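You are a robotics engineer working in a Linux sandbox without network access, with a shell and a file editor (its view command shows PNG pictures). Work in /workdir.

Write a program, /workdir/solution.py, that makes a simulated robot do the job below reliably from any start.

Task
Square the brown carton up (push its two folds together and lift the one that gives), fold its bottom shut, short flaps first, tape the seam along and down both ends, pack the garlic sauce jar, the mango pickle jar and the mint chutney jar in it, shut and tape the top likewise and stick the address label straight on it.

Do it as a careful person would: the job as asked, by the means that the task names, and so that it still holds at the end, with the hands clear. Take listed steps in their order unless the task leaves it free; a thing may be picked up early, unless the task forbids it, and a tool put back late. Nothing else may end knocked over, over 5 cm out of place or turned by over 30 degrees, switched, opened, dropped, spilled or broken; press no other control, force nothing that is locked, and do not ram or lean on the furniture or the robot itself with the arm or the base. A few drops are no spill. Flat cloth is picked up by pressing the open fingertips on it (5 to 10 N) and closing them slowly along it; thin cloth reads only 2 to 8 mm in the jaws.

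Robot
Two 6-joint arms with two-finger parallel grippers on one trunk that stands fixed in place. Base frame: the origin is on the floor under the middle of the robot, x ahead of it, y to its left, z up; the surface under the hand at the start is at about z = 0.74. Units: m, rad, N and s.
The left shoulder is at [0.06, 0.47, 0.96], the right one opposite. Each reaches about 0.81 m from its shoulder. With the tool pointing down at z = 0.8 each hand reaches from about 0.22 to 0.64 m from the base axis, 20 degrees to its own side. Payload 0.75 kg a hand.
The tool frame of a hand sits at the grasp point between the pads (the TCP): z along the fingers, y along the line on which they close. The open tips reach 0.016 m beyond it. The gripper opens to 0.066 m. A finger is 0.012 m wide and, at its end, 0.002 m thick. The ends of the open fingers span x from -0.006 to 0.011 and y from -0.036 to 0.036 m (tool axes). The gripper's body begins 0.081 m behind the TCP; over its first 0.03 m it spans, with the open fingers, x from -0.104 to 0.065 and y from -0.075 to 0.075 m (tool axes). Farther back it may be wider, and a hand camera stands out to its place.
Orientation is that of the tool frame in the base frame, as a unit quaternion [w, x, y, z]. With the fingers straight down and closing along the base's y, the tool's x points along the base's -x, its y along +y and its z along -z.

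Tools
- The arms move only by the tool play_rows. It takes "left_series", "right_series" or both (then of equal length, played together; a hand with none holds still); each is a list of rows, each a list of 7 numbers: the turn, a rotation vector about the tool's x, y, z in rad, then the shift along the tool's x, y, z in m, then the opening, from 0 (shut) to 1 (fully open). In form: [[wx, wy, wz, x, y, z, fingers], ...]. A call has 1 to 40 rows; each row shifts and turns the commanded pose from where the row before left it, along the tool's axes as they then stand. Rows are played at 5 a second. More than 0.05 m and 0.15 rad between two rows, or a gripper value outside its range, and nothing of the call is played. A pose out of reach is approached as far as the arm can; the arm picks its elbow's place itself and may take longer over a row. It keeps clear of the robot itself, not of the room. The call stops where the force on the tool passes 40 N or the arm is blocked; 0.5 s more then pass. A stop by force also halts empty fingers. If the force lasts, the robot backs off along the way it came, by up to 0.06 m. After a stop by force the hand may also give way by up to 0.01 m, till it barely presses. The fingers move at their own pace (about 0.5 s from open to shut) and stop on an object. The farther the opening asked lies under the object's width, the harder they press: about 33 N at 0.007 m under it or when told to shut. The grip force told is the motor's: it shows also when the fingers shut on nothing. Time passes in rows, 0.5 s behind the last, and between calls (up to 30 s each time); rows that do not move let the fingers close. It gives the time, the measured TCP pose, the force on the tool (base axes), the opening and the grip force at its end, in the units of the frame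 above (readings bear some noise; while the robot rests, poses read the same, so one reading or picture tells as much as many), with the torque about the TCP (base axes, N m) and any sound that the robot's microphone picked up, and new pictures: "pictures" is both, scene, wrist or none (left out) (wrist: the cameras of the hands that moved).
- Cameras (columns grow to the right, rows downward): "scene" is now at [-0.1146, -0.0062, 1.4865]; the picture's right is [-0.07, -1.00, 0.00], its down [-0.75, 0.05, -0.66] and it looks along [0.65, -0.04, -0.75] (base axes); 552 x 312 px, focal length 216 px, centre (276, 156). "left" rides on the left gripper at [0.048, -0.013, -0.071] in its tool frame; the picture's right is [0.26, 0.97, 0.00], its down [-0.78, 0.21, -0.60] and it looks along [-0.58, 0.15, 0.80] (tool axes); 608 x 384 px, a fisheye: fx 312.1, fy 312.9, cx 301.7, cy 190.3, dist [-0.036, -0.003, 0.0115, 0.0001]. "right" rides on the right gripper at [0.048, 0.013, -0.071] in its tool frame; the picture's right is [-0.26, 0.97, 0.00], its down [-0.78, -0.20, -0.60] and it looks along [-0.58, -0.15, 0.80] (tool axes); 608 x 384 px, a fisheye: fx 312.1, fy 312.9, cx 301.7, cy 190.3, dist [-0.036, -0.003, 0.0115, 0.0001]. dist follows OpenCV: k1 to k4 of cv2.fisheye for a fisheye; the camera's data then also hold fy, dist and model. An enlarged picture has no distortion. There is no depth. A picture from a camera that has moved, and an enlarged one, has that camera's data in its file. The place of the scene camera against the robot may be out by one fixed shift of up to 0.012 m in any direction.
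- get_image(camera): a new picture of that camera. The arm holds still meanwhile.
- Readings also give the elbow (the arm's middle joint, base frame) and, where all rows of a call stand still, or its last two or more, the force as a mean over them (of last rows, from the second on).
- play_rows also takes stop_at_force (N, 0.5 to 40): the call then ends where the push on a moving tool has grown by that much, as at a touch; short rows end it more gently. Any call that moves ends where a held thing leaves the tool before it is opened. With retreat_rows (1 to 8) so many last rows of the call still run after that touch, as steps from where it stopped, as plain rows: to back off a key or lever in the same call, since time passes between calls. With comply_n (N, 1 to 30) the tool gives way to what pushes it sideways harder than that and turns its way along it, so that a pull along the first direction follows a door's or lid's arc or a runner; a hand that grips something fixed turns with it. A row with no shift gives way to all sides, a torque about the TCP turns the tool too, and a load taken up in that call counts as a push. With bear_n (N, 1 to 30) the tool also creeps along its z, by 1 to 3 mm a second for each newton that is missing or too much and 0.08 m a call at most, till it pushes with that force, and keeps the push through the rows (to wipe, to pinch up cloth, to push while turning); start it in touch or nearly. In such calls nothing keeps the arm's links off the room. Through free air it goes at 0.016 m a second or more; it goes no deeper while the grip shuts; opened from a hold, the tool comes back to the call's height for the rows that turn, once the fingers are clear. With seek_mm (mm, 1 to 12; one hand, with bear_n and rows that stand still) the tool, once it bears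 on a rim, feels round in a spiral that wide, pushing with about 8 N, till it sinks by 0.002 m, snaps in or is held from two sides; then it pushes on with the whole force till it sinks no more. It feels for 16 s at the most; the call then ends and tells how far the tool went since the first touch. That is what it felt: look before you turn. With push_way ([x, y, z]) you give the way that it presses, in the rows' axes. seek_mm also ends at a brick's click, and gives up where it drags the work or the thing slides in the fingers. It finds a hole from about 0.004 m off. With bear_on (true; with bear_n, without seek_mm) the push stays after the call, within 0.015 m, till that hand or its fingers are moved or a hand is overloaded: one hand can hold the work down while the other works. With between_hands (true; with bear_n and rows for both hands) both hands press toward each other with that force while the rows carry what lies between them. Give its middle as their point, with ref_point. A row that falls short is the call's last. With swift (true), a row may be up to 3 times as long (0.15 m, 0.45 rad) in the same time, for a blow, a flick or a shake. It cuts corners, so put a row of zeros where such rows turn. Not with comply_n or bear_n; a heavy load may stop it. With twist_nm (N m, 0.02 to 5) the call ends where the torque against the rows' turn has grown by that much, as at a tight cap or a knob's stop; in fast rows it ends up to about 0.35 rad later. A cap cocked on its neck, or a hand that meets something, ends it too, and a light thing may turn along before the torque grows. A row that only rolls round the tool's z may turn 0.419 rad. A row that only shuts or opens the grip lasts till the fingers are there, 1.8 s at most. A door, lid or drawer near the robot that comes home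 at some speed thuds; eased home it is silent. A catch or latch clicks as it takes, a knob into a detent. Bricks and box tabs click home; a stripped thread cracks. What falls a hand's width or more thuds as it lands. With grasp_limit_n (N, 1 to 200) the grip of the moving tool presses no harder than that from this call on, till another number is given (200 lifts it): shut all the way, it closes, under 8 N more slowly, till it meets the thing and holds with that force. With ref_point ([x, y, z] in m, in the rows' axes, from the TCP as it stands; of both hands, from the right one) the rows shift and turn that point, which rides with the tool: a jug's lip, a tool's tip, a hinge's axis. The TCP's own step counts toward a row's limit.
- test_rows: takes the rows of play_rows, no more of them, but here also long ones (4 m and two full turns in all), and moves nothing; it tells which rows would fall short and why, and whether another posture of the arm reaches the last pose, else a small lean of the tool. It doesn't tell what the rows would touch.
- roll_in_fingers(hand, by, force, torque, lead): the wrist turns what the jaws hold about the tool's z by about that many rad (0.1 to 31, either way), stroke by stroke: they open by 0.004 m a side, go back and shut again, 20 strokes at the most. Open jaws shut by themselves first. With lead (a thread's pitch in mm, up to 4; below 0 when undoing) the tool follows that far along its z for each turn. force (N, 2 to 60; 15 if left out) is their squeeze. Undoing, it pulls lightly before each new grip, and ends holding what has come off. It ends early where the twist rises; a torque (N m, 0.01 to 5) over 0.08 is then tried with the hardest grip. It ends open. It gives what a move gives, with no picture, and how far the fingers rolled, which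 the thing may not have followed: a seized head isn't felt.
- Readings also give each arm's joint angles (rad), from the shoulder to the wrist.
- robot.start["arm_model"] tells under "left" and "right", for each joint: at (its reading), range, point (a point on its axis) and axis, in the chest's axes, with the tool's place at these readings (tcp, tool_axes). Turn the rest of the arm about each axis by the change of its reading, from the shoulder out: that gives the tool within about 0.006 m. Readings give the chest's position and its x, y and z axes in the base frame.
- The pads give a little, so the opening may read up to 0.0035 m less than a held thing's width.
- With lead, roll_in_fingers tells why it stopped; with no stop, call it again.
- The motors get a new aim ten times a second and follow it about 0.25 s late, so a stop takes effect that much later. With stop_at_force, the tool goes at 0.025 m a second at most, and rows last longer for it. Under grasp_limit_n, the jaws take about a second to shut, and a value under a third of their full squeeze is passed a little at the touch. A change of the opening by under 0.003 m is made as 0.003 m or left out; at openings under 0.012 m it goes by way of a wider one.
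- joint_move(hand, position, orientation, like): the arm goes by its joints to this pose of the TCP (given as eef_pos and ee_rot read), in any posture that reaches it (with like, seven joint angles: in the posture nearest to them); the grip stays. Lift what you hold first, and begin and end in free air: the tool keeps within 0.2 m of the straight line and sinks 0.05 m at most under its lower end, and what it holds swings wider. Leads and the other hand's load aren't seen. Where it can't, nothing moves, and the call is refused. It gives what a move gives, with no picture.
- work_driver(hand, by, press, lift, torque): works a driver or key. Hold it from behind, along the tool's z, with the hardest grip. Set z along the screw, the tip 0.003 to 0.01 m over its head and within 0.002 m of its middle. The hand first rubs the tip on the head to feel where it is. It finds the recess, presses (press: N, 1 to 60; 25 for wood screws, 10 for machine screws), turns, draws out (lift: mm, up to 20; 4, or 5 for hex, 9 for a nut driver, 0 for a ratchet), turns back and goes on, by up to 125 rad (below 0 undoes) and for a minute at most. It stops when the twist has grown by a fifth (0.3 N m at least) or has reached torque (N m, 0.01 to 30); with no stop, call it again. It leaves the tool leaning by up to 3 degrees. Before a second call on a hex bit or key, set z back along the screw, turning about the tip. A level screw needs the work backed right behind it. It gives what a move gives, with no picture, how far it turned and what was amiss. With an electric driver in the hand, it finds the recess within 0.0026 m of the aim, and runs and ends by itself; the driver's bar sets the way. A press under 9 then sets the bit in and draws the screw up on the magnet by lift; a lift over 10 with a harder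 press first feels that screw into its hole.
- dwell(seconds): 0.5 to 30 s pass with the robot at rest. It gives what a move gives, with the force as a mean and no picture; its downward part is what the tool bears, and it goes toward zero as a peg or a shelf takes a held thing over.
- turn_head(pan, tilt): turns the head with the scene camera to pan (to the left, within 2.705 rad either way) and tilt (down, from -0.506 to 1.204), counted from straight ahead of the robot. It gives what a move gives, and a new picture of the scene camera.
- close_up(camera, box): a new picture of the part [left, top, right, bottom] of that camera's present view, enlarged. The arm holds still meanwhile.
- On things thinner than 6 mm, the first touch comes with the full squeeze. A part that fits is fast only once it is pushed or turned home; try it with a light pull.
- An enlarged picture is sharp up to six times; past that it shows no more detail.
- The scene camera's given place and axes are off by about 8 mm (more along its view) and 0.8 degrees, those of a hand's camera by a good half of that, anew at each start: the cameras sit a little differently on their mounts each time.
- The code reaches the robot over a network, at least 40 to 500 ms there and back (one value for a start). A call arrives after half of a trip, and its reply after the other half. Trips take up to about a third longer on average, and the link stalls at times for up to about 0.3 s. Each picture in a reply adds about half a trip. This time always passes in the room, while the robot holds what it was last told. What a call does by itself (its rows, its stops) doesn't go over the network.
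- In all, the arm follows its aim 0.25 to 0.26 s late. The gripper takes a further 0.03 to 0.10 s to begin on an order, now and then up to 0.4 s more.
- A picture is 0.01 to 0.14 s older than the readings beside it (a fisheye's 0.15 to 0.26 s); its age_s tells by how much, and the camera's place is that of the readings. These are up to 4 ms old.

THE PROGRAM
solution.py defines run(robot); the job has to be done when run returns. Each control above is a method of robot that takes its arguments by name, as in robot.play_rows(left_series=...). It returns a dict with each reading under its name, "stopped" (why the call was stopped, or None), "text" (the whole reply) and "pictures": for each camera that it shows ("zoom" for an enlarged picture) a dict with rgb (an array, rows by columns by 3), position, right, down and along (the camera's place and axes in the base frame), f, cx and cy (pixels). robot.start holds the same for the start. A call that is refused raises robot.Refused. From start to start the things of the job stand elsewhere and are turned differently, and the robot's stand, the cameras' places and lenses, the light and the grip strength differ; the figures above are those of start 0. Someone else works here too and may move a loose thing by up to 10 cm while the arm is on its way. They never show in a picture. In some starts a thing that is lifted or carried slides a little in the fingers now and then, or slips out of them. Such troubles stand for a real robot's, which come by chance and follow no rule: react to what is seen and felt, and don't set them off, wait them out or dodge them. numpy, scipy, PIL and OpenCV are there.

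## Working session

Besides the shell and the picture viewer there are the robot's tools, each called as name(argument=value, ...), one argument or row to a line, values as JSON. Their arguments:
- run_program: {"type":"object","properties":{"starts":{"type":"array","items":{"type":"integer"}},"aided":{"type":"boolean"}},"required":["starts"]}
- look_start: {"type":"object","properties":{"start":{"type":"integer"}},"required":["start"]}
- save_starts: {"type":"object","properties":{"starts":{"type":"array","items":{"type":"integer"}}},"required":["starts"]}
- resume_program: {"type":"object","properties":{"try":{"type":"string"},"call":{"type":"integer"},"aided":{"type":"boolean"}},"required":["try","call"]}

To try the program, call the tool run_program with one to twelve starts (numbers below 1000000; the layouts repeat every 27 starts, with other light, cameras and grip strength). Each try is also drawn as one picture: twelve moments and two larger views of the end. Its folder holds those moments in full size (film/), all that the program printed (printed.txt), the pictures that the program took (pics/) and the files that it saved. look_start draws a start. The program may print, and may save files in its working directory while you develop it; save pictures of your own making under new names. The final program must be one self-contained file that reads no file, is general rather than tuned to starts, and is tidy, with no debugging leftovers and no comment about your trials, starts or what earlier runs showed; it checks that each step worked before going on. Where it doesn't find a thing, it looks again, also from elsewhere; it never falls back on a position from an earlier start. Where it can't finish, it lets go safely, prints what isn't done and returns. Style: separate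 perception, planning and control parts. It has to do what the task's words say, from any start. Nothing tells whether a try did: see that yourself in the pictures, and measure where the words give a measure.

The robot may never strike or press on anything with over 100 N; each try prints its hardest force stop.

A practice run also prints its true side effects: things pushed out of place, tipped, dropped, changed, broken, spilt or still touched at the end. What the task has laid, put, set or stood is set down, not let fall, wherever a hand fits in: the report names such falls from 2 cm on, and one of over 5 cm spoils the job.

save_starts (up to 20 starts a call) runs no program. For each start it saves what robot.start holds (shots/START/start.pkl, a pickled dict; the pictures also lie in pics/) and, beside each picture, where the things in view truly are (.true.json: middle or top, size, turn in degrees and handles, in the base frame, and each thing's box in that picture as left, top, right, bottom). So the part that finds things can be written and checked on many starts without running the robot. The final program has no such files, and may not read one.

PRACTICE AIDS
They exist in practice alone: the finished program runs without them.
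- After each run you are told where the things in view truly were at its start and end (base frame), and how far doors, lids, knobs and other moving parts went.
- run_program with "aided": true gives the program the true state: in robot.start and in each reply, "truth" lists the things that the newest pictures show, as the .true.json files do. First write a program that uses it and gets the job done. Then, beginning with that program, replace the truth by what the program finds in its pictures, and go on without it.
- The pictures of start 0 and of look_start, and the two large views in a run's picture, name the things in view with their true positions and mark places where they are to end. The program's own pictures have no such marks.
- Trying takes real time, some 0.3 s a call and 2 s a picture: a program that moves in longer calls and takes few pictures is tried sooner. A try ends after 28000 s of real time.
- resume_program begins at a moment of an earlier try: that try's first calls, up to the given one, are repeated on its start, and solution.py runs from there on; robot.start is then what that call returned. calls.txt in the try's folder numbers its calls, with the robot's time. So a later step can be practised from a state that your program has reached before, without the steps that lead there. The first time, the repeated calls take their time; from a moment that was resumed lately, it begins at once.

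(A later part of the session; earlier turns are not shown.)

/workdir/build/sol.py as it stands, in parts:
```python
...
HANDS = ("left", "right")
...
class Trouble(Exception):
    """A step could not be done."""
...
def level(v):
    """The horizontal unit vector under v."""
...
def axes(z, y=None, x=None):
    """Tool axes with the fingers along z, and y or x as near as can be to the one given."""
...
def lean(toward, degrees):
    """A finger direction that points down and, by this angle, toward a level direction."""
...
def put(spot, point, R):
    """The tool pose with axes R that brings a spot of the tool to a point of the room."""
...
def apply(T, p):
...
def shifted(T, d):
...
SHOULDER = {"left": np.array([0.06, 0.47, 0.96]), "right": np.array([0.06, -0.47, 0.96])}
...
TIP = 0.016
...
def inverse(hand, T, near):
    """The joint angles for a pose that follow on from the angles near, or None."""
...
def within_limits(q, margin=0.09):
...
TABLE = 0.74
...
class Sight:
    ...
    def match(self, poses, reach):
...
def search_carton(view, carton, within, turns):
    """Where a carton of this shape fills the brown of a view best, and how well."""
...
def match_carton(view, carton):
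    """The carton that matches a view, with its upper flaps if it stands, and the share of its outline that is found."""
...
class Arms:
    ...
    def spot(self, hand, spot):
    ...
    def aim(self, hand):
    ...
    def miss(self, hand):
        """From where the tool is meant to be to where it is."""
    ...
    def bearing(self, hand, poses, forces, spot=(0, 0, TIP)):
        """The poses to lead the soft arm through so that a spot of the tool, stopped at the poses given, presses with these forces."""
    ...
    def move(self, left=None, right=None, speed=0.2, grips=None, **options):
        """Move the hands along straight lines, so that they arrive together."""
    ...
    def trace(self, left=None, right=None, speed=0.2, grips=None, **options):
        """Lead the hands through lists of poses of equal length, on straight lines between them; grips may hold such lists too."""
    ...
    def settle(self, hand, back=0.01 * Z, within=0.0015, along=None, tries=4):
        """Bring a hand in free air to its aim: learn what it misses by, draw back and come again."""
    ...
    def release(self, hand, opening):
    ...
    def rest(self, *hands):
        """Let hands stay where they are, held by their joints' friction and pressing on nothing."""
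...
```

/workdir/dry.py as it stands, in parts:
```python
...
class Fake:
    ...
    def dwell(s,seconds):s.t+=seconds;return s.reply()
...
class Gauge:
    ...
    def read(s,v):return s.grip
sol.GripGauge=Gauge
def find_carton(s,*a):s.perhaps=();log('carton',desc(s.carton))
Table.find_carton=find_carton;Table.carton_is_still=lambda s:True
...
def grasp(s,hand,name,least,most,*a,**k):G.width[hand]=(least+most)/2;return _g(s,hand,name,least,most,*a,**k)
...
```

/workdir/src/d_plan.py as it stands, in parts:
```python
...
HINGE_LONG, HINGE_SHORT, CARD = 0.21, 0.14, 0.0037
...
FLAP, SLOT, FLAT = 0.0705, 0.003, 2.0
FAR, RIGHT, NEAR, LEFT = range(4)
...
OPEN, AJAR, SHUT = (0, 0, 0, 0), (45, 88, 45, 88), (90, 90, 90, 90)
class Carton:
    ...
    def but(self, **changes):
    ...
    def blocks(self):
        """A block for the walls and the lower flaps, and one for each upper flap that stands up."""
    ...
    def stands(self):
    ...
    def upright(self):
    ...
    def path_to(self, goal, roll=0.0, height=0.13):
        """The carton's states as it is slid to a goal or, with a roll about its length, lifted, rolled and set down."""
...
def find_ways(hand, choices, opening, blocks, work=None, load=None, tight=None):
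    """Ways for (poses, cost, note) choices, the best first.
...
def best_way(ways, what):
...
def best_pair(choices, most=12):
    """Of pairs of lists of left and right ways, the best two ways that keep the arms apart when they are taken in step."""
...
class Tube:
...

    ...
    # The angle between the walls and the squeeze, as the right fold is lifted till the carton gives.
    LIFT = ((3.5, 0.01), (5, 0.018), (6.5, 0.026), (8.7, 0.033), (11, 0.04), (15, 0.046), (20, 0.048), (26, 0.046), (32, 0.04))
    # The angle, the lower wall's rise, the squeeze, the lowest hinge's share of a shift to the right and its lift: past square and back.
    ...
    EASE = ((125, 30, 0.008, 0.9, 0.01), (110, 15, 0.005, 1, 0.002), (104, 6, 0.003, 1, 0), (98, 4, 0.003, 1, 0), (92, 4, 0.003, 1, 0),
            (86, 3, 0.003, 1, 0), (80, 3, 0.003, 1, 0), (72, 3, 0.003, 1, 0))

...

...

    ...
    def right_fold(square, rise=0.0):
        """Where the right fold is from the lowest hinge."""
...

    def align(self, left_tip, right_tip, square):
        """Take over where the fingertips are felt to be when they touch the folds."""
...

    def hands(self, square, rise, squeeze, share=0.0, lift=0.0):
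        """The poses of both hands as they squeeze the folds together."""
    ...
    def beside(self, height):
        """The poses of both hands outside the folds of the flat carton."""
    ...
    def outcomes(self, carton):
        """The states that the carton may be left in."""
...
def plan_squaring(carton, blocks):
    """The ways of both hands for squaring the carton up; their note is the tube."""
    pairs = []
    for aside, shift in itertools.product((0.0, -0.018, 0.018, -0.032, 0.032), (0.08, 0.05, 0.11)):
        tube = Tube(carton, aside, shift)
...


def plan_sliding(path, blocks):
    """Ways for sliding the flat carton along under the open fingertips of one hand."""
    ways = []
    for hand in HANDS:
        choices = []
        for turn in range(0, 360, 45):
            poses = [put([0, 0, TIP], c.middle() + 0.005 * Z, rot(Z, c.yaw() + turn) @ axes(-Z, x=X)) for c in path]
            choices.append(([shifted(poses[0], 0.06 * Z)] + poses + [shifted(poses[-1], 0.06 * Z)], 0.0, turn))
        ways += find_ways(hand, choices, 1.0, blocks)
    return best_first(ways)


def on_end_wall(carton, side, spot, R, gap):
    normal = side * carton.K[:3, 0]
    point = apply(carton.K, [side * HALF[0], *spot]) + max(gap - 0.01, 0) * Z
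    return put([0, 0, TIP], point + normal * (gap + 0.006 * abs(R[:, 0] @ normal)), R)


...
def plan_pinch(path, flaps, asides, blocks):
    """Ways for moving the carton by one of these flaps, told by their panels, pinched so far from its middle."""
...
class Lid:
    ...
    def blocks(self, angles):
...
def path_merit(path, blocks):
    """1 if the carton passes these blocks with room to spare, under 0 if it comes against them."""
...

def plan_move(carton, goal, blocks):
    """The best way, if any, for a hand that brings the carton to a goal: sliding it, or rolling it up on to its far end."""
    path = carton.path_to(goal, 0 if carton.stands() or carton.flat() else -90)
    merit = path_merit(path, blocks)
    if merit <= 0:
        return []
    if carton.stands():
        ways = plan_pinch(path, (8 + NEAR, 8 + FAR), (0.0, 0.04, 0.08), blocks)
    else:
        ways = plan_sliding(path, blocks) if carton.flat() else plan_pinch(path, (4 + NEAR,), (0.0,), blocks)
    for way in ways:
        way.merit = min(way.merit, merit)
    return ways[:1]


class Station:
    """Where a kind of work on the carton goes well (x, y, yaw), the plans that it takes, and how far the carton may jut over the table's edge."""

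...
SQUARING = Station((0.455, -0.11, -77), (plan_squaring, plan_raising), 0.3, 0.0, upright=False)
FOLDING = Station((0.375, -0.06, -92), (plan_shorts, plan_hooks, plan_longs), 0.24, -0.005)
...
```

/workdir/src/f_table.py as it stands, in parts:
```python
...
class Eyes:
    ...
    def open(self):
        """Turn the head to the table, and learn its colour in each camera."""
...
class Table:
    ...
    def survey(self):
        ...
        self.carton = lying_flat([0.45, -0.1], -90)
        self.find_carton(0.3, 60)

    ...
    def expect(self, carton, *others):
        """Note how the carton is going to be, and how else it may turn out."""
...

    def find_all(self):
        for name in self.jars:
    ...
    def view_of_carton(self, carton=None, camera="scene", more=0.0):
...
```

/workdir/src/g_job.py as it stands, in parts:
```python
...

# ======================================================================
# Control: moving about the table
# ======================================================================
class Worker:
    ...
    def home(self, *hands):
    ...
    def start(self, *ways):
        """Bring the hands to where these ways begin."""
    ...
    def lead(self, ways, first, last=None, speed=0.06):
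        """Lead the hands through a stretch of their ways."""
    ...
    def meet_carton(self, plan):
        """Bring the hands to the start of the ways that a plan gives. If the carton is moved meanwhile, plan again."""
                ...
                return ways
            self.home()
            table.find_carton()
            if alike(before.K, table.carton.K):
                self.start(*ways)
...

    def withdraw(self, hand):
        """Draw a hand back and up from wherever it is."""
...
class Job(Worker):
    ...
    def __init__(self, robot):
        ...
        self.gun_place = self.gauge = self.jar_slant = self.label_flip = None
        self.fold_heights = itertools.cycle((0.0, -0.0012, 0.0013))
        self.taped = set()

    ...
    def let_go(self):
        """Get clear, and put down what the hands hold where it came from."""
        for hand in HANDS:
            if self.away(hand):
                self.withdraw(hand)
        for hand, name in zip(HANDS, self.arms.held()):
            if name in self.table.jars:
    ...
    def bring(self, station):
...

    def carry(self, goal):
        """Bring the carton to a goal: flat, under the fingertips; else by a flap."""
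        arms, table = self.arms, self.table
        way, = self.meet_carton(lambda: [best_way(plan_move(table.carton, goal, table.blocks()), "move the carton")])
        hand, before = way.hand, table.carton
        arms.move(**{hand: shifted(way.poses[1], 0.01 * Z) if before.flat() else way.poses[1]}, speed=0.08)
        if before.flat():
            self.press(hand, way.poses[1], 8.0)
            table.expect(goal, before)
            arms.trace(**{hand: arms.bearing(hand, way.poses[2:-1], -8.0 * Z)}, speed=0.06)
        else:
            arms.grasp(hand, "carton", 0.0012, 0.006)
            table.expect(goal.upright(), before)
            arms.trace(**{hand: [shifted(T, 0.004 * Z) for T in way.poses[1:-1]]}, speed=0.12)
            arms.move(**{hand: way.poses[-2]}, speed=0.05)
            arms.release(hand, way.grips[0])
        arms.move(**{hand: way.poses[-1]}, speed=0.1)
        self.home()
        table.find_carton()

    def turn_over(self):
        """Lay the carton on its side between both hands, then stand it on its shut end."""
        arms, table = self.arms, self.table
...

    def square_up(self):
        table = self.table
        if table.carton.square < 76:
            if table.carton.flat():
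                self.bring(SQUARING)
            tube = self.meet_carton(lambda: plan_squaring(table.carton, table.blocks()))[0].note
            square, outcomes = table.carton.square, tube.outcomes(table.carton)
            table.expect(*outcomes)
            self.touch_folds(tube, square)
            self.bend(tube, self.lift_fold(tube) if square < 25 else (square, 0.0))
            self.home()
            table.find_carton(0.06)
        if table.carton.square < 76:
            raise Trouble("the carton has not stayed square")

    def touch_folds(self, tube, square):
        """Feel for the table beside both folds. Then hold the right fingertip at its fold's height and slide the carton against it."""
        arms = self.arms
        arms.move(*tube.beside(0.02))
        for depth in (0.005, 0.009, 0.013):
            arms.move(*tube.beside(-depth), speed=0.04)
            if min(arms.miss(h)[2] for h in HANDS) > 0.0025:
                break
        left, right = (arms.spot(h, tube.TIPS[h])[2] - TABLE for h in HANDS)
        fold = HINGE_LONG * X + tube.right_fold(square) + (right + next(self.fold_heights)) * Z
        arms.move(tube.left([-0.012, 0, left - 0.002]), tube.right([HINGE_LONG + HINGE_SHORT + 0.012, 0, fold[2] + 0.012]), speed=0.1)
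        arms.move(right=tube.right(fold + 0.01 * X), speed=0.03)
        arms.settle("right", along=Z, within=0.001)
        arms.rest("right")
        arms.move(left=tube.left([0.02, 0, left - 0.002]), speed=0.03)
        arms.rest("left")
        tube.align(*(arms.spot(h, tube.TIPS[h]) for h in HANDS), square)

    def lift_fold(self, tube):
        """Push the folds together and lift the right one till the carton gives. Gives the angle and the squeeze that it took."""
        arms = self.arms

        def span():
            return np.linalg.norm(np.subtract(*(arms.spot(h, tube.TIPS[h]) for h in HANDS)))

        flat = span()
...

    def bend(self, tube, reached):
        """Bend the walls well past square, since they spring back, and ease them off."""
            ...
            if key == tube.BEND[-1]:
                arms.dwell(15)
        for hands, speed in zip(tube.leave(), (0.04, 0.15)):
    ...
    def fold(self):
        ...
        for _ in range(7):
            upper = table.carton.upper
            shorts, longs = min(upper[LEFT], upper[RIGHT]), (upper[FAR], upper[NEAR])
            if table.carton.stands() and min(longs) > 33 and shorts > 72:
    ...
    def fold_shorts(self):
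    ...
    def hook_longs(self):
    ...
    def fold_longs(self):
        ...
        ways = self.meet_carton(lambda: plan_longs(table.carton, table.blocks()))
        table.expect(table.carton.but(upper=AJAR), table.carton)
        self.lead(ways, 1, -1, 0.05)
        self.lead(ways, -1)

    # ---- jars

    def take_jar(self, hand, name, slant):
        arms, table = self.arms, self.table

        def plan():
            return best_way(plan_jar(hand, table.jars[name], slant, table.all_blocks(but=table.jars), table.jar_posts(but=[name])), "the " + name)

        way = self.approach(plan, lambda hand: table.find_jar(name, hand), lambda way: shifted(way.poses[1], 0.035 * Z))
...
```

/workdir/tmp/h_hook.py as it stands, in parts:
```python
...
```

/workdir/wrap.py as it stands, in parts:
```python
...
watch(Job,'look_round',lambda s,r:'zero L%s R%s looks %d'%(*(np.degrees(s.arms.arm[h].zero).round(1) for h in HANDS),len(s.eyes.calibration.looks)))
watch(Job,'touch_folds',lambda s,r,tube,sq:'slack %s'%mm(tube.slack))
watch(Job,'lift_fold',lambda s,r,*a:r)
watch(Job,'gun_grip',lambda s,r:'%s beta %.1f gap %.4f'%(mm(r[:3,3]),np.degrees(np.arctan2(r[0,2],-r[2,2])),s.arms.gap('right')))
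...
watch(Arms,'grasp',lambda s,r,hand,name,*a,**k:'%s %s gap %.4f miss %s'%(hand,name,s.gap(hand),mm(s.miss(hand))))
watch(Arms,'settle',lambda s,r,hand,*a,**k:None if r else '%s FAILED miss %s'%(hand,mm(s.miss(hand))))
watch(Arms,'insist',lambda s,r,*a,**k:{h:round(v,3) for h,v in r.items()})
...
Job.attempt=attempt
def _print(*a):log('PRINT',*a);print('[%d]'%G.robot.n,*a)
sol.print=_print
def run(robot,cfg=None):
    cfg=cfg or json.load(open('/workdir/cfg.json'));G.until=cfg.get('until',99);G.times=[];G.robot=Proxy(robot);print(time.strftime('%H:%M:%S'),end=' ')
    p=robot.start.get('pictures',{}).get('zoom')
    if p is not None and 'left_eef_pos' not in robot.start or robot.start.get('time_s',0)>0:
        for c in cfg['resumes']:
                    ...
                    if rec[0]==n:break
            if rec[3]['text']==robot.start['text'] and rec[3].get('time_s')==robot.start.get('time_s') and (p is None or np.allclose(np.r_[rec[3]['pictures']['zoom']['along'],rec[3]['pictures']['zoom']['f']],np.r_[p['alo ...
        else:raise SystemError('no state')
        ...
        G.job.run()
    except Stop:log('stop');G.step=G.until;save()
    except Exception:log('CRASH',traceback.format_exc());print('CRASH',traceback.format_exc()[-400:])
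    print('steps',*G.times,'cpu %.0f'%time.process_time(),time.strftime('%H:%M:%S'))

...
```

```bash
cd /workdir/tmp; python3 - <<'E'
from ed import *
# A: finding the carton
cut('f_table.py','    def find_carton(','    def find_all(','''    def find_carton(self, within=0.05, turn=28, sure=0.72):
        """Find the carton again, within this distance and turn of a state that it is expected in, till so much of its outline matches."""
        states, matches = [self.carton, *self.perhaps], [(None, 0.0)]
        for camera, reach, swing in (("scene", within, turn), ("scene", within + 0.15, 90), ("left", 0.2, 90), ("right", 0.2, 90)):
            view = self.view_of_carton(None, camera, 1.8 * max(reach - 0.05, 0))
            found = [search_carton(view, state, reach, np.linspace(-swing, swing, 2 * (swing // 7) + 1)) for state in states]
            found = [c for c, score in sorted(found, key=lambda f: -f[1])[:3] if score > 0.4]
            if found and camera == "scene" and reach > 0.05:
                view = self.view_of_carton(found[0])
            matches += [match_carton(view, c) for c in found]
            carton, share = max(matches, key=lambda match: match[1])
            if share > (sure if (camera, reach) == ("scene", within) else 0.7 * sure):
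                return self.expect(carton)
        raise Trouble("the carton is not to be seen as it should be")

''')
sub('f_table.py','self.find_carton(0.3, 60)','self.find_carton(0.3, 60, sure=0.3)')
# B: squaring
sub('d_plan.py','LIFT = ((3.5, 0.01), (5, 0.018)','LIFT = ((FLAT, 0.007), (3.5, 0.012), (5, 0.018)')
sub('d_plan.py','(86, 3, 0.003, 1, 0), (80, 3, 0.003, 1, 0), (72, 3, 0.003, 1, 0))','(88, 3, 0.001, 1, 0), (85, 2, -0.004, 1, 0), (82, 1, -0.012, 1, 0))')
sub('d_plan.py','''    def align(self,''','''    def span(self, square):
        """The distance between the folds."""
        return np.linalg.norm(HINGE_LONG * X + self.right_fold(square) - CARD * Z)

    def align(self,''')
sub('d_plan.py','(0.08, 0.05, 0.11)):','(0.08, 0.05, 0.11) if carton.flat() else (0.08, 0.05, 0.02, -0.01)):')
sub('g_job.py','        self.fold_heights = itertools.cycle((0.0, -0.0012, 0.0013))\n','        self.below_fold = 0.001\n')
cut('g_job.py','    def square_up(self):','    def bend(','''    def square_up(self):
        table = self.table
        for _ in range(6):
            if table.carton.square > 76:
                return
            if table.carton.flat():
                self.bring(SQUARING)
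            tube = self.meet_carton(lambda: plan_squaring(table.carton, table.blocks()))[0].note
            square = table.carton.square
            table.expect(*tube.outcomes(table.carton))
            self.touch_folds(tube, square)
            reached = self.lift_fold(tube) if square < 25 else (square, 0.0)
            if reached:
                self.bend(tube, reached)
            else:
                self.withdraw(*HANDS)
            self.home()
            table.find_carton(0.06)
        raise Trouble("the carton does not stay square")

    def touch_folds(self, tube, square):
        """Feel for the table beside both folds. Then hold the right fingertip just under its fold and slide the carton against it."""
        arms = self.arms
        arms.move(*tube.beside(0.02))
        for depth in (0.005, 0.009, 0.013):
            arms.move(*tube.beside(-depth), speed=0.04)
            if min(arms.miss(h)[2] for h in HANDS) > 0.0025:
                break
        left, right = (arms.spot(h, tube.TIPS[h])[2] - TABLE for h in HANDS)
        fold = HINGE_LONG * X + tube.right_fold(square) + (right - (self.below_fold if square < 25 else 0.008)) * Z
        arms.move(tube.left([-0.012, 0, left - 0.002]), tube.right([HINGE_LONG + HINGE_SHORT + 0.012, 0, fold[2] + 0.012]), speed=0.1)
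        arms.move(right=tube.right(fold + 0.01 * X), speed=0.03)
        arms.settle("right", along=Z, within=0.0008, tries=8)
        arms.rest("right")
        arms.move(left=tube.left([0.017, 0, left - 0.002]), speed=0.03)
        arms.rest("left")
        tube.align(*(arms.spot(h, tube.TIPS[h]) for h in HANDS), square)

    def lift_fold(self, tube):
        """Push the folds together and lift the right one till the carton gives. Gives the angle and the squeeze that it took, or None.

        A fingertip that is too high slips over the fold, and one that is too low lifts the carton as a stiff plate."""
        arms = self.arms

        def span():
            return np.linalg.norm(np.subtract(*(arms.spot(h, tube.TIPS[h]) for h in HANDS)))

        flat = span()
        for square, squeeze in tube.LIFT:
            arms.move(right=tube.hands(square, 0, squeeze)[1], speed=0.03)
            if flat - span() > tube.span(FLAT) - tube.span(square) + 0.013:
                self.below_fold = min(self.below_fold + 0.001, 0.004)
                return None
            if square > 18 and flat - span() > 0.007:
                return square, squeeze
        self.below_fold = max(self.below_fold - 0.0012, -0.002)
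        arms.move(right=tube.hands(3, 0, 0.0)[1], speed=0.05)
        return None

''')
sub('g_job.py','arms.dwell(15)','arms.dwell(2)')
# C: sliding
cut('d_plan.py','def plan_sliding(','def on_end_wall(','''def plan_sliding(path, blocks):
    """Ways for sliding the flat carton along under the shut fingertips of both hands."""
    ways = []
    for hand, along in zip(HANDS, (-0.14, 0.05)):
        choices = []
        for aside, slant, flip in itertools.product((0.0, -0.085, 0.085), (8, 16), (1, -1)):
            spots = [apply(c.K, [along, 0, aside]) + 0.004 * Z for c in path]
            away = level(spots[-1] - SHOULDER[hand])
            poses = [put([0, 0, TIP], spot, axes(lean(away, slant), x=flip * away)) for spot in spots]
            choices.append(([shifted(poses[0], 0.06 * Z)] + poses + [shifted(poses[-1], 0.06 * Z)], 0.01 * (slant - 8) + abs(aside), (aside, slant, flip)))
        ways.append(find_ways(hand, choices, 0.0, blocks))
    return best_pair([ways])


''')
cut('d_plan.py','def plan_move(','class Station','''def plan_move(carton, goal, blocks):
    """The ways of the hands that bring the carton to a goal: sliding it, or rolling it up on to its far end."""
    path = carton.path_to(goal, 0 if carton.stands() or carton.flat() else -90)
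    merit = path_merit(path, blocks)
    if merit <= 0:
        raise Trouble("something is in the carton's way")
    if carton.flat():
        ways = plan_sliding(path, blocks)
    else:
        flaps, asides = ((8 + NEAR, 8 + FAR), (0.0, 0.04, 0.08)) if carton.stands() else ((4 + NEAR,), (0.0,))
        ways = [best_way(plan_pinch(path, flaps, asides, blocks), "move the carton")]
    for way in ways:
        way.merit = min(way.merit, merit)
    return ways


''')
cut('g_job.py','    def carry(','    def turn_over(','''    def carry(self, goal):
        """Bring the carton to a goal: flat, under the fingertips; else by a flap."""
        arms, table = self.arms, self.table
        ways = self.meet_carton(lambda: plan_move(table.carton, goal, table.blocks()))
        if table.carton.flat():
            arms.move(*(shifted(way.poses[1], 0.01 * Z) for way in ways), speed=0.08)
            arms.trace(*(arms.bearing(way.hand, way.poses[1:2], -7.0 * Z) for way in ways), speed=0.045)
            table.expect(goal, table.carton)
            arms.trace(*(arms.bearing(way.hand, way.poses[2:-1], -7.0 * Z) for way in ways), speed=0.06)
        else:
            way, hand = ways[0], ways[0].hand
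            arms.move(**{hand: way.poses[1]}, speed=0.08)
            arms.grasp(hand, "carton", 0.0012, 0.006)
            table.expect(goal.upright(), table.carton)
            arms.trace(**{hand: [shifted(T, 0.004 * Z) for T in way.poses[1:-1]]}, speed=0.12)
            arms.move(**{hand: way.poses[-2]}, speed=0.05)
            arms.release(hand, way.grips[0])
        arms.move(**{way.hand: way.poses[-1] for way in ways}, speed=0.1)
        self.home()
        table.find_carton()

''')
# D: withdrawing
cut('g_job.py','    def withdraw(','# ======================================================================\n# Control: the job','''    def withdraw(self, *hands):
        """Draw hands back and up from wherever they are, together."""
        arms, ways = self.arms, {}
        arms.rest(*hands)
        for hand in hands:
            if arms.arm[hand].holds == "carton":
                arms.release(hand, 0.45)
            T = arms.aim(hand)
            for back, up in ((0.02, 0.1), (0.05, 0.08), (0.0, 0.06), (0.03, 0.02)):
                poses = [shifted(T, -back * T[:3, 2] + rise * Z) for rise in (0.005, up)]
                if hand not in ways and all(within_limits(inverse(hand, U, arms.arm[hand].aim), 0.01) for U in poses):
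                    ways[hand] = poses
        if ways:
            arms.trace(**ways, speed=0.08)


''')
sub('g_job.py','''        for hand in HANDS:
            if self.away(hand):
                self.withdraw(hand)
''','''        if any(map(self.away, HANDS)):
            self.withdraw(*filter(self.away, HANDS))
''')
# E: folding
cut('g_job.py','            upper = table.carton.upper\n','            self.home()\n            table.find_carton()\n        raise Trouble("the flaps','''            upper = table.carton.upper if table.carton.stands() else OPEN
            shorts, longs = (upper[LEFT], upper[RIGHT]), (upper[FAR], upper[NEAR])
            if min(longs) > 35 and min(shorts) > 55:
                self.taped = set()
                return
            if min(shorts) < 30:
                self.bring(FOLDING)
                self.fold_shorts()
            elif min(shorts) < 55 or min(longs) < 7 or max(longs) < 22:
                self.bring(FOLDING)
                self.hook_longs()
            else:
                self.fold_longs()
''')
cut('g_job.py','        table.expect(table.carton.but(upper=AJAR), table.carton)\n','    # ---- jars','''        table.expect(table.carton.but(upper=AJAR), table.carton)
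        self.lead(ways, 1, 4, 0.05)
        if max(np.linalg.norm(self.arms.miss(h)) for h in HANDS) > 0.018:
            self.arms.trace(*(way.poses[2::-1] for way in ways), speed=0.05)
            self.home()
            table.find_carton()
            self.bring(FOLDING)
            return self.hook_longs()
        self.lead(ways, 4, -1, 0.05)
        self.lead(ways, -1)

''')
E
cd ..; python3 - <<'E'
s=open('wrap.py').read()
s=s.replace("rec[3]['text']==robot.start['text'] and rec[3].get('time_s')==robot.start.get('time_s') and","abs(float([l for l in open(d+'/calls.txt') if l.split()[0]==str(n)][0].split()[1])-robot.start['time_s'])<0.06 and")
s=s.replace("if p is not None and 'left_eef_pos' not in robot.start or robot.start.get('time_s',0)>0:","G.most=cfg.get('troubles',5);G.limit=cfg.get('limit',1500)\n    if robot.start.get('time_s',0)>0:")
s=s.replace("def _print(*a):log('PRINT',*a);print('[%d]'%G.robot.n,*a)","""def _print(*a):
    log('PRINT',*a);print('[%d]'%G.robot.n,*[str(x)[:110] for x in a]);G.most=getattr(G,'most',99)-1
    if G.most<0:raise Stop""")
s=s.replace("            s.n+=1\n","            if s.t>getattr(G,'limit',1e9):raise Stop\n            s.n+=1\n")
s=s.replace("    except Stop:log('stop');G.step=G.until;save()","    except Stop:\n        log('stop')\n        if G.order==G.until:G.step=G.until;save()")
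s=s.replace("watch(Job,'touch_folds',lambda s,r,tube,sq:'slack %s'%mm(tube.slack))","watch(Job,'touch_folds',lambda s,r,tube,sq:'slack %s right z %.1f miss %.1f'%(mm(tube.slack),(s.arms.spot('right',tube.TIPS['right'])[2]-TABLE)*1e3,s.arms.miss('right')[2]*1e3))")
s=s.replace("watch(Job,'lift_fold',lambda s,r,*a:r)","watch(Job,'lift_fold',lambda s,r,*a:'%s below %.4f'%(r,s.below_fold))")
s=s.replace("watch(Arms,'settle',lambda s,r,hand,*a,**k:None if r else","watch(Arms,'settle',lambda s,r,hand,*a,**k:None if r or (np.linalg.norm(s.miss(hand))<0.003 and 'along' not in k) else")
open('wrap.py','w').write(s)
open('tmp/h_hook.py','w').write('''def traced(name):
    f=getattr(Job,name)
    def g(s,*a,**k):
        G.lid=getattr(G,'lid',0)+1
        try:return f(s,*a,**k)
        finally:G.lid-=1
    setattr(Job,name,g)
for n in ('hook_longs','fold_longs'):traced(n)
watch(Arms,'follow',lambda s,r,*a,**k:lidline(s) if getattr(G,'lid',0) and (k.get('left') is not None and k.get('right') is not None) else None)
''')
E
python3 build.py; for n in 1 3; do python3 dry.py $n 2>&1 | tail -3 & done; wait;  for n in 22 26; do python3 dry.py $n 2>&1 | tail -3 & done; wait; grep -h -A3 "bring SQ" tmp/dry{1,3,22,26}/log.txt | cut -c1-150
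```

```text
2586 lines
layout 3
07:07:22 [312] The carton is packed, taped and labelled.
steps 0:6 1:73 2:152 3:300 4:340 5:504 6:577 7:726 8:777 cpu 23 07:07:45
layout 1
07:07:22 [313] The carton is packed, taped and labelled.
steps 0:5 1:72 2:154 3:304 4:349 5:514 6:586 7:740 8:791 cpu 27 07:07:48
layout 22
07:07:49 [303] The carton is packed, taped and labelled.
steps 0:5 1:72 2:154 3:303 4:345 5:490 6:563 7:717 8:769 cpu 28 07:08:16
layout 26
07:07:49 [316] The carton is packed, taped and labelled.
steps 0:5 1:115 2:195 3:344 4:384 5:526 6:599 7:750 8:814 cpu 40 07:08:28
   3     5 > bring SQUARING
   3     5   place [(485 -140 746) y-77.0 sq2 lies up[0, 0, 0, 0] lo[0, 0, 0, 0] 0.298] 
   3     5   > carry (485 -140 746) y-77.0 sq2 lies up[0, 0, 0, 0] lo[0, 0, 0, 0]
   3     5     > start l:(-0.085,8,-1):0.62 r:(0.0,8,-1):1.00
--
   3     6 > bring SQUARING
   3     6   place [(455 -110 746) y-77.0 sq2 lies up[0, 0, 0, 0] lo[0, 0, 0, 0] 0.3146] 
   3     6   > carry (455 -110 746) y-77.0 sq2 lies up[0, 0, 0, 0] lo[0, 0, 0, 0]
   3     6     > start l:(-0.085,8,-1):0.92 r:(0.0,8,-1):1.00
--
   3     5 > bring SQUARING
   3     5   place [(470 -155 746) y-77.0 sq2 lies up[0, 0, 0, 0] lo[0, 0, 0, 0] 0.3146] 
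   3     5   > carry (470 -155 746) y-77.0 sq2 lies up[0, 0, 0, 0] lo[0, 0, 0, 0]
   3     5     > start l:(-0.085,8,-1):0.82 r:(0.0,8,-1):1.00
--
   3     5 > bring SQUARING
   3     5   place [(455 -170 746) y-77.0 sq2 lies up[0, 0, 0, 0] lo[0, 0, 0, 0] -1] [5s]
   3     5   > move_gun_aside
   3     5     > take_gun
```

```bash
cd /workdir; echo '{"hook":"/workdir/tmp/h_hook.py","troubles":4,"limit":1250}' > cfg.json; python3 - <<'E'
import sys;sys.path.insert(0,'/workdir')
import dry,wrap
exec(open('/workdir/tmp/h_hook.py').read(),vars(wrap))
print('ok')
E
```

```text
ok
```

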